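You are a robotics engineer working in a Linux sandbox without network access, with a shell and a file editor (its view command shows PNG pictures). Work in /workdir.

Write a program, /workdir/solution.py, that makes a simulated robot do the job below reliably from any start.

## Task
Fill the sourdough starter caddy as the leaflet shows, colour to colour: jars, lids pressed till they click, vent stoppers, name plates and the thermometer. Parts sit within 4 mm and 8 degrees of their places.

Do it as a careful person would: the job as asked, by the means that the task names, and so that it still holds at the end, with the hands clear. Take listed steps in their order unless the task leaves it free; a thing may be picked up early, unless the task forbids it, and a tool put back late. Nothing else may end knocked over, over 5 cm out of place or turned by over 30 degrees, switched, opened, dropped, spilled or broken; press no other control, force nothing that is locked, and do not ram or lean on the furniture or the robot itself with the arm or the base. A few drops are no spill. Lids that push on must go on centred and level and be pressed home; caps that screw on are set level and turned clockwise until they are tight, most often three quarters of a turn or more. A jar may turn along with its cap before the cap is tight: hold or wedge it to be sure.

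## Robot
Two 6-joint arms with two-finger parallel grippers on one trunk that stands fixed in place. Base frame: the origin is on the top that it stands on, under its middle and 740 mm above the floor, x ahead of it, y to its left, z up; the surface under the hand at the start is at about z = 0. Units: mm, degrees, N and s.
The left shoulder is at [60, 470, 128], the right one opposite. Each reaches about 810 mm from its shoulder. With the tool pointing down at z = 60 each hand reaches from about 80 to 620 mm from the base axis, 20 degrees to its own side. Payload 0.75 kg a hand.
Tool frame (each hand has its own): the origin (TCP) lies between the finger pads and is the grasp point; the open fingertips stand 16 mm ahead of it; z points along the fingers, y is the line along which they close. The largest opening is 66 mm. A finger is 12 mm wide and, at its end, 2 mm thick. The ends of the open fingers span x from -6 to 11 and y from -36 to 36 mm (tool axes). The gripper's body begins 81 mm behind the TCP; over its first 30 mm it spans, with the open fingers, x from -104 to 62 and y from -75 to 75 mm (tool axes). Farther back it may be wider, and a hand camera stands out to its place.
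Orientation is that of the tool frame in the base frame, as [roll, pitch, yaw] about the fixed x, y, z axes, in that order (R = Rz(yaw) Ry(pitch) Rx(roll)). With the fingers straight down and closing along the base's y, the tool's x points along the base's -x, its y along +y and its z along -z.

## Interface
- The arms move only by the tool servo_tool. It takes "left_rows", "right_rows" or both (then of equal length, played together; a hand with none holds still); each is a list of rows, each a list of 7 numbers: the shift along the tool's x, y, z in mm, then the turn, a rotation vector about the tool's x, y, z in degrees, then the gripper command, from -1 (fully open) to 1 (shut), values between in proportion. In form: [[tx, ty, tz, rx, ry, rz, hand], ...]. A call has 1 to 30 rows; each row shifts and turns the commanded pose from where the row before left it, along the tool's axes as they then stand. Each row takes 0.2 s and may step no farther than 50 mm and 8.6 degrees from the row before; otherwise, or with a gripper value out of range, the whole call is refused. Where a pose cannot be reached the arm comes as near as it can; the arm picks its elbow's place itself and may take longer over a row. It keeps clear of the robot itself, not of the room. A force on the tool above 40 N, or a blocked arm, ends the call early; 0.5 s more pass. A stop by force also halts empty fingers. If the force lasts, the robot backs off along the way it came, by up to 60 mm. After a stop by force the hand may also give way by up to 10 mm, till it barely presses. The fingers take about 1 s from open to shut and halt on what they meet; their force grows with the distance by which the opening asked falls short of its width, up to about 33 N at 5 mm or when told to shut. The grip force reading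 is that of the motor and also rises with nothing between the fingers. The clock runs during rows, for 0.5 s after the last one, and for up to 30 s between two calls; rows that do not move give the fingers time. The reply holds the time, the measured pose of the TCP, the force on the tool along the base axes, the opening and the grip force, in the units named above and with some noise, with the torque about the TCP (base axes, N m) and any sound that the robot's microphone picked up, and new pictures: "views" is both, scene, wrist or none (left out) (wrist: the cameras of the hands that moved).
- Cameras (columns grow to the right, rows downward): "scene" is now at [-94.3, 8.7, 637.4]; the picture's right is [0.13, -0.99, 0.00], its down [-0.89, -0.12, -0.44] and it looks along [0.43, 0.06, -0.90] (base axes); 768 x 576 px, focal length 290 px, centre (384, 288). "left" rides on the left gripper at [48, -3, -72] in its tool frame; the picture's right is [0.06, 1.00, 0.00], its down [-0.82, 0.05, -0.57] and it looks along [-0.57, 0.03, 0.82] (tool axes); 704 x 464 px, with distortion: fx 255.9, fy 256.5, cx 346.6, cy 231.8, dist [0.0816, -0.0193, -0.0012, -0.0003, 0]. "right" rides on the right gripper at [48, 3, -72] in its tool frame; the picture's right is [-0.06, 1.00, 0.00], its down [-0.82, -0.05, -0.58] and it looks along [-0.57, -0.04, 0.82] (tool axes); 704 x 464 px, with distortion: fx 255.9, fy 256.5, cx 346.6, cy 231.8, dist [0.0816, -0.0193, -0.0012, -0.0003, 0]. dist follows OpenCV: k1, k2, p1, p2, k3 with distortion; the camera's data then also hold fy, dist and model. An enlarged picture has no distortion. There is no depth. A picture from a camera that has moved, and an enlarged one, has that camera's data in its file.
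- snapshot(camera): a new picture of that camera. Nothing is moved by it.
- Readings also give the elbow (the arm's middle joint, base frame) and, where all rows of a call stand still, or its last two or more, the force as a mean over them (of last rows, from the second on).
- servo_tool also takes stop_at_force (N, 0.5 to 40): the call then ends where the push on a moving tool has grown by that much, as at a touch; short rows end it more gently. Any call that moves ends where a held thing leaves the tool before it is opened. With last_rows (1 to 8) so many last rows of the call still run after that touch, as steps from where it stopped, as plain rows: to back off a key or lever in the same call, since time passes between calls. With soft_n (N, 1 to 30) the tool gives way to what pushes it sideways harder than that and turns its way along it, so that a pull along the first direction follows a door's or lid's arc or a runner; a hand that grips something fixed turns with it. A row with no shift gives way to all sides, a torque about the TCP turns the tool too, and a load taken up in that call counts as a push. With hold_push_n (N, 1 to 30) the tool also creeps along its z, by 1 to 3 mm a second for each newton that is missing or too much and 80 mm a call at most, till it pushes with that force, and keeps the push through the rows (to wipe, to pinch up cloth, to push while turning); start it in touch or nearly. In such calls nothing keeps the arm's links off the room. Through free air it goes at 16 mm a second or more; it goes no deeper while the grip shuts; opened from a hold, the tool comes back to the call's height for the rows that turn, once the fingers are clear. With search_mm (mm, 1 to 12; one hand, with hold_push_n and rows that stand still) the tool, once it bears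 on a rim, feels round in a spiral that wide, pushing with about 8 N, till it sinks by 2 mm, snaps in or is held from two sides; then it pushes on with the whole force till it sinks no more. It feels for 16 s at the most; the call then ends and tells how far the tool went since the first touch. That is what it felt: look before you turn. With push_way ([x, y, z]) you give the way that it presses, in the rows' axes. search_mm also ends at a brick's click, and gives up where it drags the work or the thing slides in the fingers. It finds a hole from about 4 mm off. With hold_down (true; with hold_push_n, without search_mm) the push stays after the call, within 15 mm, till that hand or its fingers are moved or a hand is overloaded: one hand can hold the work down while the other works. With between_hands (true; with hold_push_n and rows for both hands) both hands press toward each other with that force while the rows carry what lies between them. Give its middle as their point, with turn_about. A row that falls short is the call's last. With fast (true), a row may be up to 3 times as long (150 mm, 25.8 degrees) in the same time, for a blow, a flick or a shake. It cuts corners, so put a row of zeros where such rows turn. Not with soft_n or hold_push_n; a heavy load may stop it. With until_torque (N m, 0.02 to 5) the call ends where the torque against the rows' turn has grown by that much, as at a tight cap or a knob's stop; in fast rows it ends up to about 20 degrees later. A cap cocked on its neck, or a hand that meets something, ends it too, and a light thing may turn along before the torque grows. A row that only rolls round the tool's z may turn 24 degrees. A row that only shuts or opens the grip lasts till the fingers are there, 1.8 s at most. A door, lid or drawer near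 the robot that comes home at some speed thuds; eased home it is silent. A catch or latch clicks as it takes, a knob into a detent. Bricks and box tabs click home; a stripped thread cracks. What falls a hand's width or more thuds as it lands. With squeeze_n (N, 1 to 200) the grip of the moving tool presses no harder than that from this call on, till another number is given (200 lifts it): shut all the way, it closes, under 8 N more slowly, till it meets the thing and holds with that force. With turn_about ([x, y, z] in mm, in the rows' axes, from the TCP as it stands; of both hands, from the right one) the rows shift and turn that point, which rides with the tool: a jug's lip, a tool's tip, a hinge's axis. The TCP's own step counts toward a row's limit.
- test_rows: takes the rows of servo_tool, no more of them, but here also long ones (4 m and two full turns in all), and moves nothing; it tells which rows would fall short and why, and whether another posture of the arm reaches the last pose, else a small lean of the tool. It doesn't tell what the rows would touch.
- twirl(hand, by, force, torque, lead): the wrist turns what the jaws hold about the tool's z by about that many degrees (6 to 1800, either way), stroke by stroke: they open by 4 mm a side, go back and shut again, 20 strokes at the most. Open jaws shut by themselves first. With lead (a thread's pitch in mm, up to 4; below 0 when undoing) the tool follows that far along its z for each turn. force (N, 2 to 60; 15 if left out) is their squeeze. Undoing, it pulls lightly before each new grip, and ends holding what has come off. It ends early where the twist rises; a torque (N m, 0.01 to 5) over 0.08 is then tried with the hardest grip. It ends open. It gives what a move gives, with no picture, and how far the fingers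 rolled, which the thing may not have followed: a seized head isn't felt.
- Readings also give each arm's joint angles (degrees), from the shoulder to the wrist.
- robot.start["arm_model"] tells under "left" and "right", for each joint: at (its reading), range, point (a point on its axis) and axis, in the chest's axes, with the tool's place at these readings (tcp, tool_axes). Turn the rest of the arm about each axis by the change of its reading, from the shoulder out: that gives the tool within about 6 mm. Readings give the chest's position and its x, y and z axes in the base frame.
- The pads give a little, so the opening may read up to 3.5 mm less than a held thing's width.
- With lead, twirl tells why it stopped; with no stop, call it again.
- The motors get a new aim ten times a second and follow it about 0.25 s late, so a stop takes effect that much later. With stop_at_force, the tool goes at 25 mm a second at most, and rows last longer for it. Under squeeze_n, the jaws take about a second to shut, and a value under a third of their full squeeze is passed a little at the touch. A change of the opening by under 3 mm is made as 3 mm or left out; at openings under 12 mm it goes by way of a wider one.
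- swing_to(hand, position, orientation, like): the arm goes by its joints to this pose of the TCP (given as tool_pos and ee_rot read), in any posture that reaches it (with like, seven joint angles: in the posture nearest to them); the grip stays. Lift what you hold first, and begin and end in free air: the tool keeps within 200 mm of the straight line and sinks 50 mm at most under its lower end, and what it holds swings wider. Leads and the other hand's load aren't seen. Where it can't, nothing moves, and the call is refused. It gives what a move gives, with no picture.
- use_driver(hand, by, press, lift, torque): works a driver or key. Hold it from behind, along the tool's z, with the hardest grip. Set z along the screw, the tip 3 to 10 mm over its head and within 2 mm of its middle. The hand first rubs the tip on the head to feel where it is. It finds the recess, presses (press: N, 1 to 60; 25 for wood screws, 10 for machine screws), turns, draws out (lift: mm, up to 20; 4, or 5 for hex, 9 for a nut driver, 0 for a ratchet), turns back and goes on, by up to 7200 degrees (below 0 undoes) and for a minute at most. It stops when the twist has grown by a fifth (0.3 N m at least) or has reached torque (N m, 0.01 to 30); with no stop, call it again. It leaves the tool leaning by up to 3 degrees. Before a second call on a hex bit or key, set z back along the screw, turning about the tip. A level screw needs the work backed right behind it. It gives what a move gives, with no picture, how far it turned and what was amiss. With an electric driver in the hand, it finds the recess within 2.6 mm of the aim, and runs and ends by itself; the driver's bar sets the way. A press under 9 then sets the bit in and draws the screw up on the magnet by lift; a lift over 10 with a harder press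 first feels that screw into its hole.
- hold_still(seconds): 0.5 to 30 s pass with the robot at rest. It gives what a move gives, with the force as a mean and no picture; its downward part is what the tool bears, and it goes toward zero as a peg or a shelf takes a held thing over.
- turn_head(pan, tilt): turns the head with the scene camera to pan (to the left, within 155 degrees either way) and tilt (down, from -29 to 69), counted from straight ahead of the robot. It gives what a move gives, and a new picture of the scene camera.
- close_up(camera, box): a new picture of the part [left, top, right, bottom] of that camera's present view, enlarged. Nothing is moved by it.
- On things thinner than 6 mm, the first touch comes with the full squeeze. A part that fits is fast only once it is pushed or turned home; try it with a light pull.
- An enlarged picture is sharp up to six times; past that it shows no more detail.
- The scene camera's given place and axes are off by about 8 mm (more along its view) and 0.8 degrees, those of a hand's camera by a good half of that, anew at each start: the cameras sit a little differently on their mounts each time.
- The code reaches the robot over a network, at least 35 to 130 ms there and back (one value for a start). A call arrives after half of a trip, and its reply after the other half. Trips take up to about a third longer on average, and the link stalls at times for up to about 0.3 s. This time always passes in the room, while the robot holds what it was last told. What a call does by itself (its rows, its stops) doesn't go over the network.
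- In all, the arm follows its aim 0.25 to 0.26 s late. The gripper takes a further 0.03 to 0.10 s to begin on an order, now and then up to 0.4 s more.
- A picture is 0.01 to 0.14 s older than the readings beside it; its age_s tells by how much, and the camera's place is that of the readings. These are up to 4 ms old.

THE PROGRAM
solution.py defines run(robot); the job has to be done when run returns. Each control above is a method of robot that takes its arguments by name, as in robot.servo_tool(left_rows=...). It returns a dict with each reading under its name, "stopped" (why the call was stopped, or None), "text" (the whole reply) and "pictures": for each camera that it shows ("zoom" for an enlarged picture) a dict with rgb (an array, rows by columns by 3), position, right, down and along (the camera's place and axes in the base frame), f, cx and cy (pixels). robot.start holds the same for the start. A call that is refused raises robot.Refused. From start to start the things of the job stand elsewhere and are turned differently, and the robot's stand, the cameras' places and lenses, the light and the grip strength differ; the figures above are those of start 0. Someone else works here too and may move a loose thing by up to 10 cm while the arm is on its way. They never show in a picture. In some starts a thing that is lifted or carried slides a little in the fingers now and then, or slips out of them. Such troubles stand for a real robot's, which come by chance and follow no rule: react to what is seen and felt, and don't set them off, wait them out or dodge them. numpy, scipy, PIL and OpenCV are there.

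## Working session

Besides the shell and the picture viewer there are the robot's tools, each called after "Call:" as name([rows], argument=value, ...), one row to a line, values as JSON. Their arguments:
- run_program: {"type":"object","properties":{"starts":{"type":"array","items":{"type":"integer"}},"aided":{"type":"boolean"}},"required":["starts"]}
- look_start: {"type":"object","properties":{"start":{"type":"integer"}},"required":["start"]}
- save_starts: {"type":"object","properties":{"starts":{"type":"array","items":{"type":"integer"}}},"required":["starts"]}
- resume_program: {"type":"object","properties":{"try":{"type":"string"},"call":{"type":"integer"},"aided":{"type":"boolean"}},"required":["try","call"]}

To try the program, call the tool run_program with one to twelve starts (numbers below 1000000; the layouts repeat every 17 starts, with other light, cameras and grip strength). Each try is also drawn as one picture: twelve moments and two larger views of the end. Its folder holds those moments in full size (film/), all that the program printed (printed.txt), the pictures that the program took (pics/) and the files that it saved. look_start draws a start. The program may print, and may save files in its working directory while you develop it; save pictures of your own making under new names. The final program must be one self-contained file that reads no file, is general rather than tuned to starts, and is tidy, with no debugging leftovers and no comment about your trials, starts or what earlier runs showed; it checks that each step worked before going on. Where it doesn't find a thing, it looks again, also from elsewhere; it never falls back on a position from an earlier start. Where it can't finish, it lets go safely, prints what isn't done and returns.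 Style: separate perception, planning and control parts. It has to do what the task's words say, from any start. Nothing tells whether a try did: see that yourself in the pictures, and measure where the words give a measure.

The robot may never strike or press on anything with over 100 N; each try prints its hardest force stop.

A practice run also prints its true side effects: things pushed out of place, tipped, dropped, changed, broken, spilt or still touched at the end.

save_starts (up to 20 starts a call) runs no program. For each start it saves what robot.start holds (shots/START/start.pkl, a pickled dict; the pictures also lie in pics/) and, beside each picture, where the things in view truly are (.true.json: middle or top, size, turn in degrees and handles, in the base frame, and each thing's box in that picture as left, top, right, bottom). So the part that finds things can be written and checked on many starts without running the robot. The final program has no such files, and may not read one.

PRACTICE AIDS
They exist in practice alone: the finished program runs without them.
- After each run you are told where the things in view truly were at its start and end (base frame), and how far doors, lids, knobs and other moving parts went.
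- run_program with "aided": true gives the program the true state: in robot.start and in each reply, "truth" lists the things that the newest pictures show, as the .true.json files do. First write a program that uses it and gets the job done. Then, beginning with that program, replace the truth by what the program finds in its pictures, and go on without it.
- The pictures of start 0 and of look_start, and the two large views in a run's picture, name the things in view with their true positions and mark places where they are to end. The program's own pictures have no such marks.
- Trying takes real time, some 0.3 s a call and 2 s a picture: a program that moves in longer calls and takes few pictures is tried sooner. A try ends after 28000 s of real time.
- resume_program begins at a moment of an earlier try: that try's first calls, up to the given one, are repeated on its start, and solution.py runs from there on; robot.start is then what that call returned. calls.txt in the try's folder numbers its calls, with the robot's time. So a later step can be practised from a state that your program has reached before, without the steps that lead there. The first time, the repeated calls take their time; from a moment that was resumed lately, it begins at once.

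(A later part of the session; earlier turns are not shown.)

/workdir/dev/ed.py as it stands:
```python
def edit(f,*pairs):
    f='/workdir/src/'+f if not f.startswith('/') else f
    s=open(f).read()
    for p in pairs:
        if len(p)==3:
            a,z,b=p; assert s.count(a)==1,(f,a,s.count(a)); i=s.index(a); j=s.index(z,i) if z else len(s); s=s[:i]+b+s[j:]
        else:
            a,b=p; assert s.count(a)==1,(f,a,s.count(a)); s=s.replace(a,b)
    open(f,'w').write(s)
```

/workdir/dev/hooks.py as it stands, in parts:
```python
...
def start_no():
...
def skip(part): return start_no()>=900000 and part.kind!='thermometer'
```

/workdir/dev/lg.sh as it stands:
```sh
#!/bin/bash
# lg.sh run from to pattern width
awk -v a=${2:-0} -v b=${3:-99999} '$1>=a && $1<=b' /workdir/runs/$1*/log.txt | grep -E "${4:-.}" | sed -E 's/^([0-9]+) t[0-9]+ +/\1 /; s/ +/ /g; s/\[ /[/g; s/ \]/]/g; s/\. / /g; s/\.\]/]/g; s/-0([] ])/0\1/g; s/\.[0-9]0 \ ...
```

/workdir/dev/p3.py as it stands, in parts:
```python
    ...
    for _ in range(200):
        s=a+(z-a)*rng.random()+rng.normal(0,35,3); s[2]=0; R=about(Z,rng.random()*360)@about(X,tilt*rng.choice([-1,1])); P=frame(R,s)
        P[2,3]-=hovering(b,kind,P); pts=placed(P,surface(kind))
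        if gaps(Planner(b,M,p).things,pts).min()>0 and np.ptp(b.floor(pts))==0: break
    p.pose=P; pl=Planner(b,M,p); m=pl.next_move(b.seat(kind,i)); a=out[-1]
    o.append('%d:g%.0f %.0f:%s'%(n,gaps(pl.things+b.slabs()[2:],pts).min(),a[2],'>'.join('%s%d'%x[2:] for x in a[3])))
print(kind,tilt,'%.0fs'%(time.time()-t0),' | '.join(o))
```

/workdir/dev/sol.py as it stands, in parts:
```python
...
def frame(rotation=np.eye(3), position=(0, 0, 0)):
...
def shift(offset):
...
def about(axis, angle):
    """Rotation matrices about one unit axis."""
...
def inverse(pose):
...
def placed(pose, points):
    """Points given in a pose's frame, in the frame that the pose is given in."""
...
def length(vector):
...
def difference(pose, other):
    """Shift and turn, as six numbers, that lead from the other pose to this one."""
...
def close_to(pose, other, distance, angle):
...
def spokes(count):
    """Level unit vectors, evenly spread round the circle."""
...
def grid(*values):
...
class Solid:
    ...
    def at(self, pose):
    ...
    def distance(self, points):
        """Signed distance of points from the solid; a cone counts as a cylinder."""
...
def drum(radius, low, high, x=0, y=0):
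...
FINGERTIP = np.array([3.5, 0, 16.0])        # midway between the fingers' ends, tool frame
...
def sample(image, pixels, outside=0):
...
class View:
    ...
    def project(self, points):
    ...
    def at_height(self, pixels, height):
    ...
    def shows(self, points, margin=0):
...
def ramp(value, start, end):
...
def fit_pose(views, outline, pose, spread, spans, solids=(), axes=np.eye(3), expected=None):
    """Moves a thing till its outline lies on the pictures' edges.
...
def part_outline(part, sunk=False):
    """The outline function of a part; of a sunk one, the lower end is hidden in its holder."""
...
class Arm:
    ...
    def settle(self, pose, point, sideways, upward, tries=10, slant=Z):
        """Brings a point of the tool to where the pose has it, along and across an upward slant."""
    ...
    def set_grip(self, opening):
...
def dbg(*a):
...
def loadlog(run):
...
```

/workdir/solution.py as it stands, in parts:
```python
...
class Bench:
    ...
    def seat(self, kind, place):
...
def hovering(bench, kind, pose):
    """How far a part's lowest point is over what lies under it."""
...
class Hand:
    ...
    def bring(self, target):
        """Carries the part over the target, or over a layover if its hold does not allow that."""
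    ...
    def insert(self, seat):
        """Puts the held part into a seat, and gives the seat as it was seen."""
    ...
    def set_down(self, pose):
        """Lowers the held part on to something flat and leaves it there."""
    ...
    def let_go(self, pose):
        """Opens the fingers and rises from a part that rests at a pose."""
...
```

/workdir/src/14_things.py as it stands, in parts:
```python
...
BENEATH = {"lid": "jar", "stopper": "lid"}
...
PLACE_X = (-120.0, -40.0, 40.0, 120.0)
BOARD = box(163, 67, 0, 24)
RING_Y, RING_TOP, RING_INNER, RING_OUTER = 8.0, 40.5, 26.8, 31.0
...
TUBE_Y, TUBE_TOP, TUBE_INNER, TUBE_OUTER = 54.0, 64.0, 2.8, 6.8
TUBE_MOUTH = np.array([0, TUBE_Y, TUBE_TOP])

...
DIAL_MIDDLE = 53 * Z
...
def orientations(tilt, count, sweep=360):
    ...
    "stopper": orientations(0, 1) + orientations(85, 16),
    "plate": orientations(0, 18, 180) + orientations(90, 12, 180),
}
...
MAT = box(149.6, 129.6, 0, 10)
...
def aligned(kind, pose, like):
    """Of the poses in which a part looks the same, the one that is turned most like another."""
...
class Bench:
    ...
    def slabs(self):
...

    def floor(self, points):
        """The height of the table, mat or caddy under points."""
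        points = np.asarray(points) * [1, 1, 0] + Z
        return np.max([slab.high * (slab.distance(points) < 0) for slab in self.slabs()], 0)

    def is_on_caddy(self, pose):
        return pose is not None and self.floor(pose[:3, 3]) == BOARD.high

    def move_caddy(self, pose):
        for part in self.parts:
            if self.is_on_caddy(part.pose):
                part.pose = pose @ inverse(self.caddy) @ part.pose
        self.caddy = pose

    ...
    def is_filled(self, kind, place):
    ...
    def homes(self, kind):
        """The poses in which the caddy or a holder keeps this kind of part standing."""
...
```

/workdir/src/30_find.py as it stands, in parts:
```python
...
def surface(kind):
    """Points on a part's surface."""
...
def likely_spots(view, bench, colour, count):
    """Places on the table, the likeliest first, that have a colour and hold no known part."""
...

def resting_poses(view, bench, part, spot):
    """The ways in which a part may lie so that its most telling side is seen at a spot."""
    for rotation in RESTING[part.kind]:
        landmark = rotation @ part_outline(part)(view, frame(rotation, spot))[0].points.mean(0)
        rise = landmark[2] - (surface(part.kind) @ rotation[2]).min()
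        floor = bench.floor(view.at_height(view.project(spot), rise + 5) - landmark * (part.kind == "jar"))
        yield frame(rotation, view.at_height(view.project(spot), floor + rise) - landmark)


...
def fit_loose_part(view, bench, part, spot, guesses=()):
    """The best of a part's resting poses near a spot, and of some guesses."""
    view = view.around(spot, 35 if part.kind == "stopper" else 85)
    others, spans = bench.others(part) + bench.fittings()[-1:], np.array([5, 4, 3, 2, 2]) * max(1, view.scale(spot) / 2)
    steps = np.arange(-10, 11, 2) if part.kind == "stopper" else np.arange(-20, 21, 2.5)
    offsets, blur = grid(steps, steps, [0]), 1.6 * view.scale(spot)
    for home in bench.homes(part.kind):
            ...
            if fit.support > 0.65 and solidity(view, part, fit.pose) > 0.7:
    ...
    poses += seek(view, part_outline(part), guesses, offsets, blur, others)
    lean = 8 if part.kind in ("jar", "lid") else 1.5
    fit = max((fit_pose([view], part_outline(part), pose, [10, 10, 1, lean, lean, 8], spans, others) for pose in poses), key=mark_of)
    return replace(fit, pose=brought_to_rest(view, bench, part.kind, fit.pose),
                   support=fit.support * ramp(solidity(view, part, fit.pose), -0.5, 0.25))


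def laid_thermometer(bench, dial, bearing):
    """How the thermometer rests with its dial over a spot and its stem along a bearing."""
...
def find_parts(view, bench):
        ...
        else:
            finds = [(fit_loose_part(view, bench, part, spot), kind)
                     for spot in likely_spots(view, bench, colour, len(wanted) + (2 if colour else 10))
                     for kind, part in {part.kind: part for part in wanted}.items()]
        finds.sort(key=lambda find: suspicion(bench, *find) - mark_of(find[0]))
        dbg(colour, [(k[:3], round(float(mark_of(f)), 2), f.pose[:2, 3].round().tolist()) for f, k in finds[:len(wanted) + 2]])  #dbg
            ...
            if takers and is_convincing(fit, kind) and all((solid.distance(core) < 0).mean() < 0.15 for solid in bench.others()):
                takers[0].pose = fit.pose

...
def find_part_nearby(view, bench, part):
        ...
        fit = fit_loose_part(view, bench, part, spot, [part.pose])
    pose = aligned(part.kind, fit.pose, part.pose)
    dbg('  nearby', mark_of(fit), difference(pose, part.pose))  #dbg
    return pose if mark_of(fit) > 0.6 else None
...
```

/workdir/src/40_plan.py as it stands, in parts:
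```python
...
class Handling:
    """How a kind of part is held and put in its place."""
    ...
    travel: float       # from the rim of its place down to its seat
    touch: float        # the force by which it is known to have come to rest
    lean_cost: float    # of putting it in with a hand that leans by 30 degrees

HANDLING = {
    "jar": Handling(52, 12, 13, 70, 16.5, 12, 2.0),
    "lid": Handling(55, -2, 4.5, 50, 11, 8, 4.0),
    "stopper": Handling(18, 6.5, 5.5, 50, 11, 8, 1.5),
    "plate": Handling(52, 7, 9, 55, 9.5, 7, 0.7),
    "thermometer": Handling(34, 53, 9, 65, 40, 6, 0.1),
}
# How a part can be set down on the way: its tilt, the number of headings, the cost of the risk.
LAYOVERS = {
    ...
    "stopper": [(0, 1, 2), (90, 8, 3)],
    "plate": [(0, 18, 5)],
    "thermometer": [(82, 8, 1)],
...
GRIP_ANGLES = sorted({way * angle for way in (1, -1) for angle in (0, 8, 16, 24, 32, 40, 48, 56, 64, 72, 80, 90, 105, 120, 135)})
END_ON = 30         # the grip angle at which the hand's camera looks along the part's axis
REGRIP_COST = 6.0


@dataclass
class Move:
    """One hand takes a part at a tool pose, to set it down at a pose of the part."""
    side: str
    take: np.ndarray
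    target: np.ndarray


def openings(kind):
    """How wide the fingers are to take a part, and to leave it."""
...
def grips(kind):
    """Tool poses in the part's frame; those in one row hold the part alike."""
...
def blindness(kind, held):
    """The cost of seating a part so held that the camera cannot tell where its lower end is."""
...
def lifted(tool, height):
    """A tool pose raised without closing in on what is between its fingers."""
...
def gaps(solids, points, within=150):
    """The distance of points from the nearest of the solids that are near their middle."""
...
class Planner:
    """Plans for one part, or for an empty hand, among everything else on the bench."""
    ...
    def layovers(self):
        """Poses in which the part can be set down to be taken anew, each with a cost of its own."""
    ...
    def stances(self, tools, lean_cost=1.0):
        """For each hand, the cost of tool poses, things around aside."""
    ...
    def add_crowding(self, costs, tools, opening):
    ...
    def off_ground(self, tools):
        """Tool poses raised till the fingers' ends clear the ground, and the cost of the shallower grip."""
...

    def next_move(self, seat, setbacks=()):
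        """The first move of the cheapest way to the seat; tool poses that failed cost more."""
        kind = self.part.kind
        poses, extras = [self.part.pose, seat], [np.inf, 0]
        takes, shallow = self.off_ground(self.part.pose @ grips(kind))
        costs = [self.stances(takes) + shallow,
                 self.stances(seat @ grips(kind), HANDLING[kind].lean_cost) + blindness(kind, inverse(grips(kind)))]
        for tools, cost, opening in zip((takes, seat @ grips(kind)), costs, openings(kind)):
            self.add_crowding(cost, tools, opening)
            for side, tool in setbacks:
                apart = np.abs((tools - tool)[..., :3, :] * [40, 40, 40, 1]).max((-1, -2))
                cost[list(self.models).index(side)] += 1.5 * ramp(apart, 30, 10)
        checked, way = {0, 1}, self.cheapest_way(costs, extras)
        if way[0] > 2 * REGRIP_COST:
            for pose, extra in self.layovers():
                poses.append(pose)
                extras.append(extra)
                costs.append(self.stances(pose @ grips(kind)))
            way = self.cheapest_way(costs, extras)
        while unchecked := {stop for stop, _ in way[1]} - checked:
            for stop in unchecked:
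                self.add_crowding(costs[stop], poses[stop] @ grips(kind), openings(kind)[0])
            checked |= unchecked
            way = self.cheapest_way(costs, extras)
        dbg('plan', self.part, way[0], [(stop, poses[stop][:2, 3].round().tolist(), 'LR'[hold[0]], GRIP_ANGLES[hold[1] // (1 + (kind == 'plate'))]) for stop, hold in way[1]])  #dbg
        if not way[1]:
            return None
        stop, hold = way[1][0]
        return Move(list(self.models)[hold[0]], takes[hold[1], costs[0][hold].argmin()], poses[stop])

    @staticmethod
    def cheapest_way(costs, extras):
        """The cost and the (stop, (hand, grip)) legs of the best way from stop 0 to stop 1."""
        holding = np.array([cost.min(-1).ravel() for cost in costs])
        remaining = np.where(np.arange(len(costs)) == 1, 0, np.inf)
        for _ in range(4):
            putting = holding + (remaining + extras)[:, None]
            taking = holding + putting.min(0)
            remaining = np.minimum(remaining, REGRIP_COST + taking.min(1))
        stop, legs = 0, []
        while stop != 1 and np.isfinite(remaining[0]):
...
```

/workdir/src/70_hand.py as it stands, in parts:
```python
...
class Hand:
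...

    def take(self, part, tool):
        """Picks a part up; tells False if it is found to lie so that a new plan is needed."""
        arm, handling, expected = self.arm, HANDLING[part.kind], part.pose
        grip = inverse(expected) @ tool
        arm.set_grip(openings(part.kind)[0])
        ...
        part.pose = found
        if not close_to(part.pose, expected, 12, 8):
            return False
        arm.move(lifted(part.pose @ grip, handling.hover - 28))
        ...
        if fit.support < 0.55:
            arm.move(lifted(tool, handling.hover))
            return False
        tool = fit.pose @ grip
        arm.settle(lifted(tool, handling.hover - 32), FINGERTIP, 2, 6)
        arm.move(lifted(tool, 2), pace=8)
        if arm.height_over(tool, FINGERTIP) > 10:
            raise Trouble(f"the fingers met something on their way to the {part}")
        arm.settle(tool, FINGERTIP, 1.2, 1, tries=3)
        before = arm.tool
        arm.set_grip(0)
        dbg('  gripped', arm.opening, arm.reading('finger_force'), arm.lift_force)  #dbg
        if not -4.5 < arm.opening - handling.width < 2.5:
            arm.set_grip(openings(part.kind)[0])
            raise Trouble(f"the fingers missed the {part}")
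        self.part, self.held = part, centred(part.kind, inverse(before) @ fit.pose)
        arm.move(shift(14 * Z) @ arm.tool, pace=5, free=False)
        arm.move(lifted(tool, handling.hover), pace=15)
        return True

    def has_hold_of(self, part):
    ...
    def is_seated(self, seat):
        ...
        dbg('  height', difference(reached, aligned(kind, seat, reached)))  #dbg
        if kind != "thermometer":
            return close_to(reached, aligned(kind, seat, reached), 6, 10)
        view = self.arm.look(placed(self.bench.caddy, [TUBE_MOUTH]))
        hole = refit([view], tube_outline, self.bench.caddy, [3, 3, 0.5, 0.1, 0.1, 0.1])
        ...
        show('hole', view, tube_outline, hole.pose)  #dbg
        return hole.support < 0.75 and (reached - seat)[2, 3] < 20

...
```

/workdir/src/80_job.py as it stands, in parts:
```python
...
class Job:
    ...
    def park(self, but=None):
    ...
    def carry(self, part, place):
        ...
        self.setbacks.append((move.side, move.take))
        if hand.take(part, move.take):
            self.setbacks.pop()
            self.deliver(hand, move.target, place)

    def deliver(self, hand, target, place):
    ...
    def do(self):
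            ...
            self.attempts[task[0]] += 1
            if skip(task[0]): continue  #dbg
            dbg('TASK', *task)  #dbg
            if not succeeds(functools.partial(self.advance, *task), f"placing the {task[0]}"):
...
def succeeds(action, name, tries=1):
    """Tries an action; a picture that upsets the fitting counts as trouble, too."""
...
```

View /workdir/v/a.png

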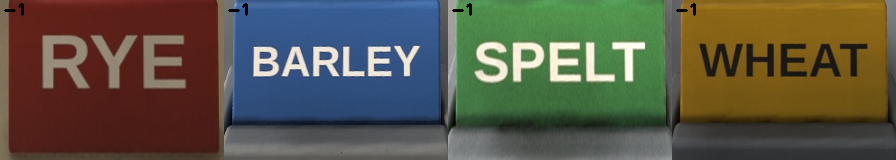

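```bash
cd /workdir/dev; cp -r ../src ../src_022; cat > _e.py <<'EOF'
from ed import edit
edit('14_things.py',
 ('''TUBE_MOUTH = np''','''LID_TOP = 104.0
TUBE_MOUTH = np'''),
 ('''    def floor(self''','''    def move_caddy''','''    def floor(self, points):
        """The height of the table, mat, caddy or fitted lid under points."""
        points = np.asarray(points) * [1, 1, 0] + Z
        lids = [drum(RING_INNER, 0, LID_TOP, x, RING_Y).at(self.caddy)
                for place, x in enumerate(PLACE_X) if self.is_filled("lid", place)]
        return np.max([slab.high * (slab.distance(points) < 0) for slab in self.slabs() + lids], 0)

    def is_on_caddy(self, pose):
        return pose is not None and self.floor(pose[:3, 3]) >= BOARD.high

'''))
edit('30_find.py',
 ('''        floor = bench.floor(view.at_height(view.project(spot), rise + 5) - landmark * (part.kind == "jar"))
''','''        low, high = (bench.floor(view.at_height(view.project(spot), rise + level) - landmark * (part.kind == "jar"))
                     for level in (MAT.high / 2, LID_TOP))
        floor = high if high == LID_TOP else min(low, BOARD.high)
'''),
 ('''def resting_poses(''','''def perches(view, bench, kind):
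    """Spots in view on the jars or lids that this kind of part goes on."""
    spots = [placed(home, 14 * spoke) for home in bench.homes(kind) for spoke in spokes(4) if kind in BENEATH]
    return [spot for spot in spots if view.shows(spot, 10)]


def resting_poses('''),
 ('''            finds = [(fit_loose_part(view, bench, part, spot), kind)''','''        finds.sort(''','''            spots = likely_spots(view, bench, colour, len(wanted) + (2 if colour else 10))
            finds = [(fit_loose_part(view, bench, part, spot), kind)
                     for kind, part in {part.kind: part for part in wanted}.items()
                     for spot in spots + perches(view, bench, kind)]
'''),
 ('''    lean = 8 if part.kind in ("jar", "lid") else 1.5
    fit = max((fit_pose([view], part_outline(part), pose, [10, 10, 1, lean, lean, 8], spans, others) for pose in poses), key=mark_of)
''','''    leans = [1.5 if part.kind == "stopper" or (part.kind == "plate" and pose[2, 2] > 0.9) else 8 for pose in poses]
    fit = max((fit_pose([view], part_outline(part), pose, [10, 10, 1, lean, lean, 8], spans, others)
               for pose, lean in zip(poses, leans)), key=mark_of)
'''),
 ('''def laid_thermometer(''','''def read_plate(view, part, pose):
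    """Turns the pose of a lying plate face up, with the lettering in its upper half."""
    if part.kind != "plate" or pose[2, 2] > 0.9:
        return pose
    pose = pose @ frame(about(Z, 180 * (pose[2, 1] > 0)))
    upper, lower = (sample(view.rgb, view.project(placed(pose, grid(range(-18, 19), [-2.5], way * np.arange(3, 9)))))
                    for way in (1, -1))
    dbg('  lettering', upper.std(0), lower.std(0))  #dbg
    return pose @ frame(about(Y, 180 * (lower.std(0).sum() > upper.std(0).sum())))


def laid_thermometer('''),
 ('''                takers[0].pose = fit.pose''','''                takers[0].pose = read_plate(view, takers[0], fit.pose)'''),
 ('''    pose = aligned(part.kind, fit.pose, part.pose)
''','''    pose = read_plate(view, part, aligned(part.kind, fit.pose, part.pose))
'''))
edit('14_things.py',('''orientations(90, 12, 180),''','''orientations(90, 12, 180) + orientations(50, 12),'''))
edit('40_plan.py',
 ('''    touch: float ''','''    slack: float        # the height over its seat up to which it counts as in
    touch: float '''),
 ('''HANDLING = {''','''# How a part can be set''','''HANDLING = {
    "jar": Handling(52, 12, 13, 70, 16.5, 7, 12, 2.0),
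    "lid": Handling(55, -2, 4.5, 50, 11, 6.5, 8, 4.0),
    "stopper": Handling(18, 6.5, 5.5, 50, 11, 4, 8, 1.5),
    "plate": Handling(52, 7, 9, 55, 9.5, 4, 7, 0.7),
    "thermometer": Handling(34, 53, 9, 65, 40, 20, 6, 0.1),
}
'''),
 ('''    "plate": [(0, 18, 5)],''','''    "plate": [(0, 18, 5), (-90, 8, 2)],'''),
 ('''    """One hand takes a part at a tool pose, to set it down at a pose of the part."""''','''    """One hand takes a part at a tool pose, to set it down at a pose of the part or to drag it there."""'''),
 ('''    target: np.ndarray
''','''    target: np.ndarray
    dragged: bool = False
'''),
 ('''    def next_move(''','''    @staticmethod
    def cheapest_way''','''    def next_move(self, seat, setbacks=()):
        """The first move of the cheapest way to the seat; tool poses that failed cost more."""
        kind = self.part.kind
        poses, extras = [self.part.pose, seat], [np.inf, 0]
        takes, shallow = self.off_ground(self.part.pose @ grips(kind))
        tools = [takes, seat @ grips(kind)]
        costs = [self.stances(takes) + shallow,
                 self.stances(tools[1], HANDLING[kind].lean_cost) + blindness(kind, inverse(grips(kind)))]
        for stop, opening in enumerate(openings(kind)):
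            self.add_crowding(costs[stop], tools[stop], opening)
            for side, tool in setbacks:
                apart = np.abs((tools[stop] - tool)[..., :3, :] * [40, 40, 40, 1]).max((-1, -2))
                costs[stop][list(self.models).index(side)] += 1.5 * ramp(apart, 30, 10)
        checked, way = {0, 1}, self.cheapest_way(costs, extras)
        if way[0] > 2 * REGRIP_COST:
            for pose, extra in self.layovers():
                raised, shallow = self.off_ground(pose @ grips(kind))
                poses.append(pose)
                extras.append(extra)
                tools.append(raised)
                costs.append(self.stances(raised) + shallow)
            way = self.cheapest_way(costs, extras)
        while unchecked := {stop for stop, _ in way[1]} - checked:
            for stop in unchecked:
                self.add_crowding(costs[stop], tools[stop], openings(kind)[0])
            checked |= unchecked
            way = self.cheapest_way(costs, extras)
        dbg('plan', self.part, way[0], [(stop, poses[stop][:2, 3].round().tolist(), 'LR'[hold[0]], GRIP_ANGLES[hold[1] // (1 + (kind == 'plate'))]) for stop, hold in way[1]])  #dbg
        if not way[1]:
            return self.drag_move()
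        stop, hold = way[1][0]
        return Move(list(self.models)[hold[0]], takes[hold[1], costs[0][hold].argmin()], poses[stop])

    def drag_move(self):
        """For a part that no grip fits: a move that draws it into the open under the shut fingers."""
        kind, pose = self.part.kind, self.part.pose
        points = placed(pose, surface(kind))
        top = [*placed(pose, DIAL_MIDDLE * (kind == "thermometer"))[:2], points[:, 2].max()]
        tools = frame(orientations(180, 12), top) @ shift(-FINGERTIP)
        costs = self.stances(tools)
        self.add_crowding(costs, tools, 0)
        walls = self.things + [slab for slab in self.ground if slab.high > points[:, 2].min() + 4]

        def room(way):
            inward = length(pose[:2, 3] - WORK_MIDDLE) - length(pose[:2, 3] + way[:2] - WORK_MIDDLE)
            return sum(gaps(walls, points + share * way, 40).min() for share in (0.3, 0.6, 1)) + 0.2 * inward

        side, tool = np.unravel_index(costs.argmin(), costs.shape)
        move = Move(list(self.models)[side], tools[tool], shift(max(30 * spokes(16), key=room)) @ pose, dragged=True)
        dbg('drag', costs.min(), difference(move.target, pose))  #dbg
        return move if np.isfinite(costs.min()) else None

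'''),
 ('''REGRIP_COST = 6.0
''','''REGRIP_COST = 6.0
WORK_MIDDLE = np.array([300, 0])
'''))
edit('70_hand.py',
 ('''    def take(self, part, tool):''','''        grip = inverse''','''    def approach(self, part, tool):
        """Comes over a part and fits a tool pose to how it truly lies; None if a new plan is needed."""
        arm, handling, expected = self.arm, HANDLING[part.kind], part.pose
'''),
 ('''        if not close_to(part.pose, expected, 12, 8):
            return False''','''        if not close_to(part.pose, expected, 12, 8):
            return None'''),
 ('''            arm.move(lifted(tool, handling.hover))
            return False
        tool = fit.pose @ grip
''','''            arm.move(lifted(tool, handling.hover))
            return None
        part.pose = fit.pose
        return part.pose @ grip

    def drag(self, part, tool, target):
        """Draws a part along under the shut fingers' ends."""
        arm = self.arm
        arm.set_grip(0)
        arm.settle(shift(12 * Z) @ tool, FINGERTIP, 1, 4)
        arm.lower(tool, FINGERTIP, 5, 5)
        arm.move(shift((target - part.pose)[:3, 3] - 2.5 * Z) @ arm.tool, pace=4, free=False)
        arm.move(shift(HANDLING[part.kind].hover * Z) @ arm.tool, free=False)
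        part.pose = None

    def take(self, part, tool):
        """Picks up a part that it has approached."""
        arm, handling = self.arm, HANDLING[part.kind]
'''),
 ('''inverse(before) @ fit.pose)''','''inverse(before) @ part.pose)'''),
 ('''        arm.move(lifted(tool, handling.hover), pace=15)
        return True
''','''        arm.move(lifted(tool, handling.hover), pace=15)
'''),
 ('''        if kind != "thermometer":
            return close_to(reached, aligned(kind, seat, reached), 6, 10)
''','''        if (reached - seat)[2, 3] > HANDLING[kind].slack:
            return False
        if kind != "thermometer":
            return close_to(reached, aligned(kind, seat, reached), 8, 10)
'''),
 ('''        return hole.support < 0.75 and (reached - seat)[2, 3] < 20''','''        return hole.support < 0.75'''))
edit('80_job.py',
 ('''        if hand.take(part, move.take):
            self.setbacks.pop()
            self.deliver(hand, move.target, place)
''','''        tool = hand.approach(part, move.take)
        if tool is not None and move.dragged:
            hand.drag(part, tool, move.target)
        elif tool is not None:
            hand.take(part, tool)
            self.setbacks.pop()
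            self.deliver(hand, move.target, place)
'''))
EOF
python3 _e.py; cd ..; ./build.sh; cd dev; sed -i "s/m=pl.next_move(b.seat(kind,i)); a=out\[-1\]/m=pl.next_move(b.seat(kind,i)); a=[x for x in out if x[0]=='plan'][-1]/" p3.py p1.py; sed -i "s/for x in a\[3\])))\$/for x in a[3])+('DRAG%s'%p.pose[:2,3].round() if m and m.dragged else '')))/; s/tilt\*rng.choice(\[-1,1\])/tilt*rng.choice([-1,-1])/" p3.py
(python3 p3.py plate 90; python3 p3.py lid 180) > /tmp/a.txt 2>&1 & (python3 p3.py jar 90; python3 p3.py stopper 85; python3 p3.py thermometer 82; python3 p3.py jar 180) > /tmp/b.txt 2>&1; wait; cat /tmp/a.txt /tmp/b.txt
```

```text
plate 90.0 33s 0:g42 18:L56 | 1:g48 inf:DRAG[270. 209.] | 2:g47 20:L-64 | 3:g31 18:L56 | 4:g5 inf: | 5:g71 21:L56 | 6:g21 37:L90>R48 | 7:g4 33:L-48>R0 | 8:g8 inf:DRAG[189.  55.] | 9:g3 inf: | 10:g24 17:L56 | 11:g5 inf:DRAG[232. 324.] | 12:g16 21:L56 | 13:g38 36:R72>R56 | 14:g61 17:L56 | 15:g13 21:L-64 | 16:g32 21:L-64
lid 180.0 28s 0:g5 40:L135>L32 | 1:g0 inf:DRAG[326. -80.] | 2:g20 40:R135>L32 | 3:g46 41:R135>R-40 | 4:g10 40:R135>R32 | 5:g10 41:L135>L32 | 6:g53 40:R135>R32 | 7:g21 41:R135>R32 | 8:g36 40:R135>R32 | 9:g13 40:R135>L32 | 10:g13 42:R135>R32 | 11:g68 41:R135>L32 | 12:g50 41:L135>L32 | 13:g23 40:R135>R32 | 14:g6 41:R135>L32 | 15:g65 41:R135>L32 | 16:g56 40:L135>L32
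jar 90.0 19s 0:g29 23:L90>L40 | 1:g37 18:L-56 | 2:g2 24:L105>L40 | 3:g4 15:L48 | 4:g120 15:L40 | 5:g5 16:L56 | 6:g97 19:L40 | 7:g3 26:R-72>R0 | 8:g16 17:L48 | 9:g40 17:L64 | 10:g25 17:L64 | 11:g30 16:L-40 | 12:g67 16:L-48 | 13:g11 16:L56 | 14:g26 17:L56 | 15:g49 16:L48 | 16:g6 17:L48
stopper 85.0 22s 0:g73 20:R-72 | 1:g7 inf: | 2:g66 16:R56 | 3:g29 16:R56 | 4:g48 16:R56 | 5:g6 inf:DRAG[397.  12.] | 6:g76 16:R56 | 7:g26 19:R72 | 8:g0 inf:DRAG[350. -87.] | 9:g97 22:R80 | 10:g0 inf: | 11:g39 16:R64 | 12:g23 21:R64 | 13:g33 16:R56 | 14:g16 16:R56 | 15:g3 inf: | 16:g77 16:R56
thermometer 82.0 5s 0:g24 11:R90 | 1:g45 11:L80 | 2:g85 7:R80 | 3:g6 7:L80 | 4:g6 8:R80 | 5:g5 inf:DRAG[222.  11.] | 6:g38 11:R72 | 7:g14 8:R80 | 8:g62 7:R80 | 9:g4 9:L80 | 10:g52 8:R80 | 11:g56 14:R-90>L80 | 12:g40 7:L80 | 13:g5 inf:DRAG[ 278. -306.] | 14:g67 7:R80 | 15:g6 7:R80 | 16:g64 7:R80
jar 180.0 29s 0:g49 31:L-135>R48 | 1:g56 30:L-135>L40 | 2:g8 31:L135>L40 | 3:g37 31:L-135>L40 | 4:g122 30:L135>L40 | 5:g84 31:L-135>L40 | 6:g85 inf: | 7:g19 32:L-135>L40 | 8:g37 31:L135>L40 | 9:g18 31:L135>R40 | 10:g42 31:L-135>R40 | 11:g57 30:L-135>L32 | 12:g34 31:L-135>L40 | 13:g30 31:L-135>R40 | 14:g112 30:L135>L40 | 15:g12 31:L135>L40 | 16:g43 30:L135>L40
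```

```bash
cd /workdir/dev; cat > _e.py <<'EOF'
from ed import edit
edit('40_plan.py',
 ('''        tools = frame(orientations(180, 12), top) @ shift(-FINGERTIP)
''','''        bearings, leans = grid(range(0, 360, 30), (0, -25, 25, 45)).T
        tools = frame(about(Z, bearings) @ about(Y, 180 + leans), top) @ shift(-FINGERTIP)
'''),
 ('''        self.add_crowding(costs, tools, 0)''','''        self.add_crowding(costs, shift(4 * Z) @ tools, 0)'''))
edit('80_job.py',
 ('''            if skip(task[0]): continue  #dbg
''','''            if skip(task[0]) or practise(self, *task): continue  #dbg
'''))
EOF
python3 _e.py; cat >> hooks.py <<'EOF'

_DONE=set()
def practise(job,part,place):
    """Practice only: gently lays a part down in an awkward pose and forgets where it is."""
    n=start_no(); kinds={80:['plate'],81:['lid'],82:['stopper'],83:['jar','thermometer']}.get(n//10000,[])
    if part.kind not in kinds or part in _DONE or part.pose is None: return False
    _DONE.add(part); b=job.bench; kind=part.kind; rng=np.random.default_rng(n+len(_DONE)); k=len(_DONE); M={s:h.model for s,h in job.hands.items()}
    def go():
        for _ in range(12):
            for _ in range(3000):
                a,z=part.pose[:3,3],b.seat(kind,place)[:3,3]; s=a+(z-a)*rng.random()+rng.normal(0,35,3); s[2]=0
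                tilt={'plate':rng.choice([90,-90]),'lid':[180,90,180,0][k%4],'stopper':90,'jar':90,'thermometer':82}[kind]; R=about(Z,rng.random()*360)@about(X,tilt)
                if kind=='stopper' and k==2: s=z+17*R[:,0]-4*R[:,2]
                P=frame(R,s); P[2,3]-=hovering(b,kind,P); pts=placed(P,surface(kind)); pl=Planner(b,M,part); g=gaps(pl.things,pts).min(); fl=b.floor(pts)
                if kind=='stopper' and k==2: break
                if g>3 and (fl.max()==24)==(kind=='stopper' and k==3) and np.ptp(fl)==(10 if kind=='plate' and k==2 else 0): break
            m=pl.next_move(P)
            if m and not m.dragged: break
        else: return
        dbg('PRACTISE',part,P[:3,3],P[:3,2],P[:3,1])
        for _ in range(5):
            m=Planner(b,M,part).next_move(P); h=job.hands[m.side]; job.park(but=h); t=h.approach(part,m.take)
            if t is None: continue
            h.take(part,t); p=h.bring(m.target)
            if b.is_on_caddy(p) and p is not P: h.insert(p); h.let_go(p)
            else: h.set_down(p)
            if p is P: break
    if not succeeds(go,'practising'): succeeds(job.recover,'backing off',3)
    part.pose=None; job.attempts[part]=0; dbg('PRACTISED'); return True
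EOF
cd ..; ./build.sh dev/none.py; python3 -c "
import solution
for b,l in ((800000,2),(800000,13),(810000,6),(820000,14),(820000,15),(830000,1)): print(b+(l-b)%17)"; cd dev;  python3 p3.py stopper 85 | grep -o "[0-9]*:g[0-9]* inf[^|]*"
```

```text
800005
800016
810005
820009
820010
830009
1:g7 inf:DRAG[468. -37.] 
5:g6 inf:DRAG[397.  12.] 
8:g0 inf:DRAG[350. -87.] 
10:g0 inf: 
15:g3 inf:DRAG[ 313. -181.] 
```

Call:
run_program(starts=[800005,800016,810005,820009,820010,830009], aided=true)

```text
start 800005: the program ran to its end; ended at 1004 s after 842 calls; force stops 0; side effects: none; picture: runs/024_start800005/film.png
truly, at the start (base frame, mm): starter caddy middle [310.0, 67.0, 32.0], turned 177.0 degrees; rye starter jar middle [486.0, 277.0, 49.0], turned -176.0 degrees; vent stopper middle [404.0, -203.0, 23.0], turned -120.0 degrees; rye name plate middle [212.0, 332.0, 28.0], turned -85.0 degrees; wheat starter jar middle [334.0, 457.0, 49.0], turned -9.0 degrees; vent stopper middle [223.0, -393.0, 23.0], turned 154.0 degrees; wheat name plate middle [258.0, 436.0, 28.0], turned -85.0 degrees; spelt starter jar middle [397.0, 192.0, 39.0], turned 171.0 degrees; vent stopper middle [188.0, -399.0, 13.0], turned 175.0 degrees; spelt name plate middle [203.0, 431.0, 28.0], turned -85.0 degrees; barley starter jar middle [549.0, 484.0, 39.0], turned 145.0 degrees; vent stopper middle [353.0, -141.0, 13.0], turned 59.0 degrees; barley name plate middle [266.0, 336.0, 28.0], turned -85.0 degrees; dial thermometer middle [197.0, -467.0, 10.0], turned 21.0 degrees; red jar lid middle [497.0, -269.0, 18.0], turned -155.0 degrees; yellow jar lid middle [637.0, -335.0, 9.0], turned 3.0 degrees
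truly, at the end (base frame, mm): starter caddy middle [310.0, 67.0, 32.0], turned 177.0 degrees; rye starter jar middle [430.0, 53.0, 63.0], turned 155.0 degrees; vent stopper middle [190.0, 66.0, 111.0], turned -97.0 degrees; rye name plate middle [433.0, 111.0, 42.0], turned 177.0 degrees; wheat starter jar middle [350.0, 58.0, 63.0], turned -62.0 degrees; vent stopper middle [349.0, 57.0, 111.0], turned -69.0 degrees; wheat name plate middle [353.0, 115.0, 42.0], turned 177.0 degrees; spelt starter jar middle [269.0, 61.0, 63.0], turned 166.0 degrees; vent stopper middle [431.0, 53.0, 111.0], turned 63.0 degrees; spelt name plate middle [273.0, 119.0, 42.0], turned 177.0 degrees; barley starter jar middle [190.0, 66.0, 63.0], turned 72.0 degrees; vent stopper middle [269.0, 61.0, 111.0], turned 85.0 degrees; barley name plate middle [193.0, 123.0, 42.0], turned 177.0 degrees; dial thermometer middle [308.0, 12.0, 83.0], turned -122.0 degrees; red jar lid middle [430.0, 53.0, 100.0], turned -72.0 degrees; yellow jar lid middle [350.0, 58.0, 100.0], turned 34.0 degrees
The caddy is filled.

start 800016: the program ran to its end; ended at 1009 s after 909 calls; force stops 0; side effects: none; picture: runs/024_start800016/film.png
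truly, at the start (base frame, mm): starter caddy middle [323.0, -118.0, 32.0], turned -90.0 degrees; rye starter jar middle [430.0, 392.0, 44.0], turned -163.0 degrees; vent stopper middle [221.0, -290.0, 13.0], turned 45.0 degrees; rye name plate middle [209.0, 163.0, 28.0], turned -84.0 degrees; wheat starter jar middle [407.0, 224.0, 49.0], turned -158.0 degrees; vent stopper middle [174.0, -160.0, 13.0], turned 159.0 degrees; wheat name plate middle [253.0, 268.0, 28.0], turned -84.0 degrees; spelt starter jar middle [315.0, 350.0, 49.0], turned -172.0 degrees; vent stopper middle [406.0, -325.0, 23.0], turned -177.0 degrees; spelt name plate middle [198.0, 262.0, 28.0], turned -84.0 degrees; barley starter jar middle [498.0, -36.0, 39.0], turned -134.0 degrees; vent stopper middle [217.0, -371.0, 23.0], turned -175.0 degrees; barley name plate middle [264.0, 169.0, 28.0], turned -84.0 degrees; dial thermometer middle [310.0, -321.0, 15.0], turned -75.0 degrees; red jar lid middle [378.0, -568.0, 19.0], turned 126.0 degrees; yellow jar lid middle [553.0, -328.0, 9.0], turned 124.0 degrees
truly, at the end (base frame, mm): starter caddy middle [323.0, -118.0, 32.0], turned -90.0 degrees; rye starter jar middle [331.0, 3.0, 63.0], turned 46.0 degrees; vent stopper middle [331.0, -158.0, 111.0], turned 2.0 degrees; rye name plate middle [273.0, 2.0, 42.0], turned -90.0 degrees; wheat starter jar middle [331.0, -78.0, 63.0], turned 6.0 degrees; vent stopper middle [332.0, -238.0, 111.0], turned 132.0 degrees; wheat name plate middle [273.0, -79.0, 42.0], turned -90.0 degrees; spelt starter jar middle [332.0, -158.0, 63.0], turned 17.0 degrees; vent stopper middle [331.0, -78.0, 111.0], turned -142.0 degrees; spelt name plate middle [273.0, -158.0, 42.0], turned -90.0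 degrees; barley starter jar middle [332.0, -238.0, 63.0], turned -48.0 degrees; vent stopper middle [332.0, 2.0, 111.0], turned 1.0 degrees; barley name plate middle [273.0, -238.0, 42.0], turned -90.0 degrees; dial thermometer middle [377.0, -118.0, 83.0], turned -139.0 degrees; red jar lid middle [331.0, 3.0, 100.0], turned -153.0 degrees; yellow jar lid middle [331.0, -78.0, 100.0], turned 159.0 degrees
While placing the yellow jar: the yellow jar is not where it was
The caddy is filled.

start 810005: the program ran to its end; ended at 1301 s after 1070 calls; force stops 0; side effects: none; picture: runs/024_start810005/film.png
truly, at the start (base frame, mm): starter caddy middle [244.0, -34.0, 32.0], turned -7.0 degrees; rye starter jar middle [292.0, 199.0, 49.0], turned -169.0 degrees; vent stopper middle [443.0, -291.0, 23.0], turned -126.0 degrees; rye name plate middle [158.0, 211.0, 28.0], turned -92.0 degrees; wheat starter jar middle [393.0, 376.0, 49.0], turned -129.0 degrees; vent stopper middle [242.0, -571.0, 13.0], turned -40.0 degrees; wheat name plate middle [216.0, 310.0, 28.0], turned -92.0 degrees; spelt starter jar middle [689.0, 163.0, 39.0], turned -61.0 degrees; vent stopper middle [400.0, -361.0, 23.0], turned -161.0 degrees; spelt name plate middle [161.0, 311.0, 28.0], turned -92.0 degrees; barley starter jar middle [460.0, 27.0, 39.0], turned -100.0 degrees; vent stopper middle [370.0, -224.0, 13.0], turned -72.0 degrees; barley name plate middle [213.0, 210.0, 28.0], turned -92.0 degrees; dial thermometer middle [332.0, -381.0, 20.0], turned -179.0 degrees; red jar lid middle [403.0, -434.0, 19.0], turned 59.0 degrees; yellow jar lid middle [137.0, -244.0, 9.0], turned -21.0 degrees
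truly, at the end (base frame, mm): starter caddy middle [244.0, -34.0, 32.0], turned -7.0 degrees; rye starter jar middle [126.0, -11.0, 63.0], turned -175.0 degrees; vent stopper middle [285.0, -31.0, 111.0], turned -91.0 degrees; rye name plate middle [119.0, -70.0, 42.0], turned -7.0 degrees; wheat starter jar middle [205.0, -21.0, 63.0], turned -156.0 degrees; vent stopper middle [125.0, -11.0, 111.0], turned 73.0 degrees; wheat name plate middle [199.0, -79.0, 42.0], turned -7.0 degrees; spelt starter jar middle [285.0, -30.0, 63.0], turned 165.0 degrees; vent stopper middle [205.0, -22.0, 111.0], turned -99.0 degrees; spelt name plate middle [279.0, -88.0, 42.0], turned -7.0 degrees; barley starter jar middle [365.0, -40.0, 63.0], turned -43.0 degrees; vent stopper middle [365.0, -40.0, 111.0], turned -64.0 degrees; barley name plate middle [358.0, -97.0, 42.0], turned -7.0 degrees; dial thermometer middle [250.0, 21.0, 83.0], turned 63.0 degrees; red jar lid middle [126.0, -11.0, 100.0], turned 83.0 degrees; yellow jar lid middle [205.0, -21.0, 100.0], turned -86.0 degrees
The caddy is filled.

start 820009: the program ran to its end; ended at 973 s after 760 calls; force stops 0; side effects: none; picture: runs/024_start820009/film.png
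truly, at the start (base frame, mm): starter caddy middle [238.0, 33.0, 32.0], turned -147.0 degrees; rye starter jar middle [121.0, 241.0, 39.0], turned -118.0 degrees; vent stopper middle [178.0, -363.0, 13.0], turned 126.0 degrees; rye name plate middle [239.0, 337.0, 28.0], turned -96.0 degrees; wheat starter jar middle [328.0, 497.0, 49.0], turned 95.0 degrees; vent stopper middle [309.0, -488.0, 13.0], turned -98.0 degrees; wheat name plate middle [304.0, 430.0, 28.0], turned -96.0 degrees; spelt starter jar middle [496.0, 390.0, 49.0], turned 9.0 degrees; vent stopper middle [403.0, -300.0, 23.0], turned -174.0 degrees; spelt name plate middle [250.0, 436.0, 28.0], turned -96.0 degrees; barley starter jar middle [527.0, 50.0, 39.0], turned -6.0 degrees; vent stopper middle [492.0, -240.0, 23.0], turned -49.0 degrees; barley name plate middle [294.0, 331.0, 28.0], turned -96.0 degrees; dial thermometer middle [374.0, -356.0, 20.0], turned 123.0 degrees; red jar lid middle [473.0, -31.0, 9.0], turned -22.0 degrees; yellow jar lid middle [137.0, -199.0, 9.0], turned 137.0 degrees
truly, at the end (base frame, mm): starter caddy middle [238.0, 33.0, 32.0], turned -147.0 degrees; rye starter jar middle [343.0, 92.0, 63.0], turned -57.0 degrees; vent stopper middle [488.0, 92.0, 13.0], turned 84.0 degrees; rye name plate middle [239.0, 337.0, 28.0], turned -96.0 degrees; wheat starter jar middle [276.0, 49.0, 63.0], turned -16.0 degrees; vent stopper middle [346.0, -326.0, 19.0], turned -53.0 degrees; wheat name plate middle [304.0, 430.0, 28.0], turned -96.0 degrees; spelt starter jar middle [209.0, 5.0, 63.0], turned -51.0 degrees; vent stopper middle [87.0, 75.0, 9.0], turned 0.0 degrees; spelt name plate middle [250.0, 436.0, 28.0], turned -96.0 degrees; barley starter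 jar middle [143.0, -39.0, 63.0], turned 63.0 degrees; vent stopper middle [326.0, -232.0, 19.0], turned -50.0 degrees; barley name plate middle [294.0, 331.0, 28.0], turned -96.0 degrees; dial thermometer middle [373.0, -355.0, 20.0], turned 123.0 degrees; red jar lid middle [343.0, 92.0, 100.0], turned 121.0 degrees; yellow jar lid middle [276.0, 49.0, 100.0], turned 102.0 degrees
While placing the stopper: the arm fell short
While backing off: the arm fell short
While backing off: the arm fell short
While backing off: the arm fell short
While backing off: the arm fell short
While backing off: the arm fell short
While backing off: the arm fell short
Not done: red plate, yellow plate, green plate, blue plate, stopper, stopper, stopper, stopper, thermometer

start 820010: the program ran to its end; ended at 1764 s after 1540 calls; force stops 0; side effects: none; picture: runs/024_start820010/film.png
truly, at the start (base frame, mm): starter caddy middle [263.0, -7.0, 32.0], turned -83.0 degrees; rye starter jar middle [338.0, 453.0, 49.0], turned 25.0 degrees; vent stopper middle [494.0, -347.0, 13.0], turned 155.0 degrees; rye name plate middle [240.0, 271.0, 28.0], turned -87.0 degrees; wheat starter jar middle [104.0, 308.0, 39.0], turned 66.0 degrees; vent stopper middle [392.0, -42.0, 13.0], turned -41.0 degrees; wheat name plate middle [289.0, 374.0, 28.0], turned -87.0 degrees; spelt starter jar middle [499.0, 390.0, 49.0], turned 136.0 degrees; vent stopper middle [386.0, -485.0, 13.0], turned 78.0 degrees; spelt name plate middle [234.0, 370.0, 28.0], turned -87.0 degrees; barley starter jar middle [111.0, 170.0, 39.0], turned -21.0 degrees; vent stopper middle [467.0, -278.0, 13.0], turned 49.0 degrees; barley name plate middle [295.0, 274.0, 28.0], turned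 -87.0 degrees; dial thermometer middle [281.0, -299.0, 20.0], turned 5.0 degrees; red jar lid middle [313.0, -550.0, 9.0], turned -74.0 degrees; yellow jar lid middle [163.0, -295.0, 19.0], turned -63.0 degrees
truly, at the end (base frame, mm): starter caddy middle [263.0, -7.0, 32.0], turned -83.0 degrees; rye starter jar middle [255.0, 114.0, 63.0], turned -80.0 degrees; vent stopper middle [348.0, 61.0, 9.0], turned 27.0 degrees; rye name plate middle [198.0, 105.0, 42.0], turned -83.0 degrees; wheat starter jar middle [266.0, 34.0, 63.0], turned 64.0 degrees; vent stopper middle [276.0, -46.0, 111.0], turned 87.0 degrees; wheat name plate middle [208.0, 27.0, 42.0], turned -83.0 degrees; spelt starter jar middle [276.0, -46.0, 63.0], turned 71.0 degrees; vent stopper middle [286.0, -125.0, 111.0], turned -26.0 degrees; spelt name plate middle [218.0, -53.0, 42.0], turned -83.0 degrees; barley starter jar middle [286.0, -125.0, 63.0], turned 86.0 degrees; vent stopper middle [266.0, 34.0, 111.0], turned 80.0 degrees; barley name plate middle [228.0, -132.0, 42.0], turned -82.0 degrees; dial thermometer middle [318.0, 1.0, 83.0], turned -131.0 degrees; red jar lid middle [255.0, 114.0, 100.0], turned 173.0 degrees; yellow jar lid middle [266.0, 34.0, 100.0], turned -163.0 degrees
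While placing the red jar: the red jar is not where it was
While practising: the arm fell short
Not done: stopper

start 830009: the program ran to its end; ended at 1077 s after 904 calls; force stops 0; side effects: none; picture: runs/024_start830009/film.png
truly, at the start (base frame, mm): starter caddy middle [275.0, 15.0, 32.0], turned 3.0 degrees; rye starter jar middle [117.0, 248.0, 39.0], turned 15.0 degrees; vent stopper middle [470.0, -63.0, 13.0], turned 178.0 degrees; rye name plate middle [258.0, 317.0, 28.0], turned -90.0 degrees; wheat starter jar middle [509.0, 135.0, 39.0], turned 36.0 degrees; vent stopper middle [378.0, -386.0, 23.0], turned -114.0 degrees; wheat name plate middle [312.0, 417.0, 28.0], turned -90.0 degrees; spelt starter jar middle [387.0, 395.0, 49.0], turned 33.0 degrees; vent stopper middle [189.0, -337.0, 13.0], turned 167.0 degrees; spelt name plate middle [257.0, 417.0, 28.0], turned -90.0 degrees; barley starter jar middle [379.0, 525.0, 44.0], turned -67.0 degrees; vent stopper middle [285.0, -92.0, 13.0], turned 50.0 degrees; barley name plate middle [313.0, 317.0, 28.0], turned -90.0 degrees; dial thermometer middle [359.0, -258.0, 20.0], turned 120.0 degrees; red jar lid middle [296.0, -515.0, 9.0], turned 166.0 degrees; yellow jar lid middle [345.0, -147.0, 15.0], turned 164.0 degrees
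truly, at the end (base frame, mm): starter caddy middle [275.0, 15.0, 32.0], turned 3.0 degrees; rye starter jar middle [156.0, 17.0, 63.0], turned 56.0 degrees; vent stopper middle [235.0, 21.0, 111.0], turned 177.0 degrees; rye name plate middle [159.0, -42.0, 42.0], turned 3.0 degrees; wheat starter jar middle [235.0, 21.0, 63.0], turned 12.0 degrees; vent stopper middle [156.0, 17.0, 111.0], turned -110.0 degrees; wheat name plate middle [238.0, -38.0, 42.0], turned 3.0 degrees; spelt starter jar middle [315.0, 25.0, 63.0], turned 40.0 degrees; vent stopper middle [395.0, 30.0, 111.0], turned 93.0 degrees; spelt name plate middle [319.0, -33.0, 42.0], turned 3.0 degrees; barley starter jar middle [395.0, 30.0, 63.0], turned 130.0 degrees; vent stopper middle [316.0, 25.0, 111.0], turned 53.0 degrees; barley name plate middle [398.0, -29.0, 42.0], turned 3.0 degrees; dial thermometer middle [272.0, 69.0, 83.0], turned 95.0 degrees; red jar lid middle [156.0, 17.0, 100.0], turned -101.0 degrees; yellow jar lid middle [235.0, 21.0, 100.0], turned 79.0 degrees
While practising: the red jar is not where it was
While placing the blue jar: stopped in row 5 (left hand): the held thing left the tool; the commanded pose is now the measured one
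While placing the red lid: the red lid is not where it was
The caddy is filled.
```

```bash
cd /workdir/dev; cat > end.py <<'EOF'
from jd import *
for run in sorted(glob.glob('../runs/%s*'%sys.argv[1])):
    L=loadlog(run); last={}
    for n,kw,r in L:
        for t in r.get('truth') or []: last[t['name']]=t
    print(run[8:],[(k[:6]+k[-5:],t['tilt']) for k,t in last.items() if t['tilt']>2])
    for i,(n,kw,r) in enumerate(L):
        if 'out of reach' in r.get('text','') and len(sys.argv)>2:
            s=[k for k in kw if 'rows' in k][0].split('_')[0]; print(' ',i,s,r[s+'_tool_pos'],r[s+'_joint angles'],[l for l in r['text'].split('\n') if 'out of reach' in l][0][:330])
EOF
python3 end.py 024 v | cut -c1-480 | head -12; n=$(grep TROUBLE ../runs/024_start820009/log.txt | head -1 | cut -d' ' -f1); ./lg.sh 024_start820009 $((n-20)) $((n+3)) . 250 | tail -8
```

```text
024_start800005 []
024_start800016 []
024_start810005 []
024_start820009 [('vent sopper', 90), ('dial tmeter', 82)]
  705 right [125.4, -35.6, 171.5] [103.4, 18.3, 0.0, 93.5, -55.8, 84.0, -63.7] right hand out of reach, approached as far as the arm can: row 1 (row 1: the arm would meet the robot's body; short by 9.0 mm and 1.0 degrees)
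  709 right [128.3, -34.7, 209.5] [103.0, 15.5, 0.0, 89.9, -55.6, 86.5, -67.5] right hand out of reach, approached as far as the arm can: row 1 (row 1: the arm would meet the robot's body; short by 7.0 mm and 1.0 degrees)
  713 right [128.6, -35.1, 209.3] [103.0, 15.4, 0.0, 90.0, -55.5, 86.4, -67.4] right hand out of reach, approached as far as the arm can: row 1 (row 1: the arm would meet the robot's body; short by 6.0 mm and 3.0 degrees)
  717 right [128.8, -35.4, 209.2] [102.9, 15.4, 0.0, 90.1, -55.5, 86.4, -67.4] right hand out of reach, approached as far as the arm can: row 1 (row 1: the arm would meet the robot's body; short by 5.0 mm and 3.0 degrees)
  721 right [128.9, -35.5, 209.3] [102.9, 15.3, 0.0, 90.1, -55.5, 86.3, -67.4] right hand out of reach, approached as far as the arm can: row 1 (row 1: the arm would meet the robot's body; short by 5.0 mm and 3.0 degrees)
  725 right [128.9, -35.6, 209.5] [102.9, 15.3, 0.0, 90.2, -55.5, 86.3, -67.4] right hand out of reach, approached as far as the arm can: row 1 (row 1: the arm would meet the robot's body; short by 6.0 mm and 3.0 degrees)
  729 right [129.0, -35.8, 209.7] [102.9, 15.2, 0.0, 90.2, -55.5, 86.3, -67.4] right hand out of reach, approached as far as the arm can: row 1 (row 1: the arm would meet the robot's body; short by 6.0 mm and 3.0 degrees)
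024_start820010 []
701 in hand 0.46 19 [-1.3 -0.1 -0.5 0 0.7 0] w 16.40 T[-1.4 0.4 1.4] tilt 87/89
701 put 6.35 True
703 in hand 1.00 56 [-0.5 -0.1 -1.7 0 -1.4 0] w 16.40 T[-1.4 0.9 1.3] tilt 2/2
704 caddy 0.67 24 [1.4 0.9 -1.5 0 -0.1 0]
705 TROUBLE the arm fell short 
707 put 5.85 False
708 in hand 1.00 56 [0 0 0 0 -0.1 0] w 16.40 T[-1.7 1.7 1.7] tilt 2/3
708 put 5.84 False
```

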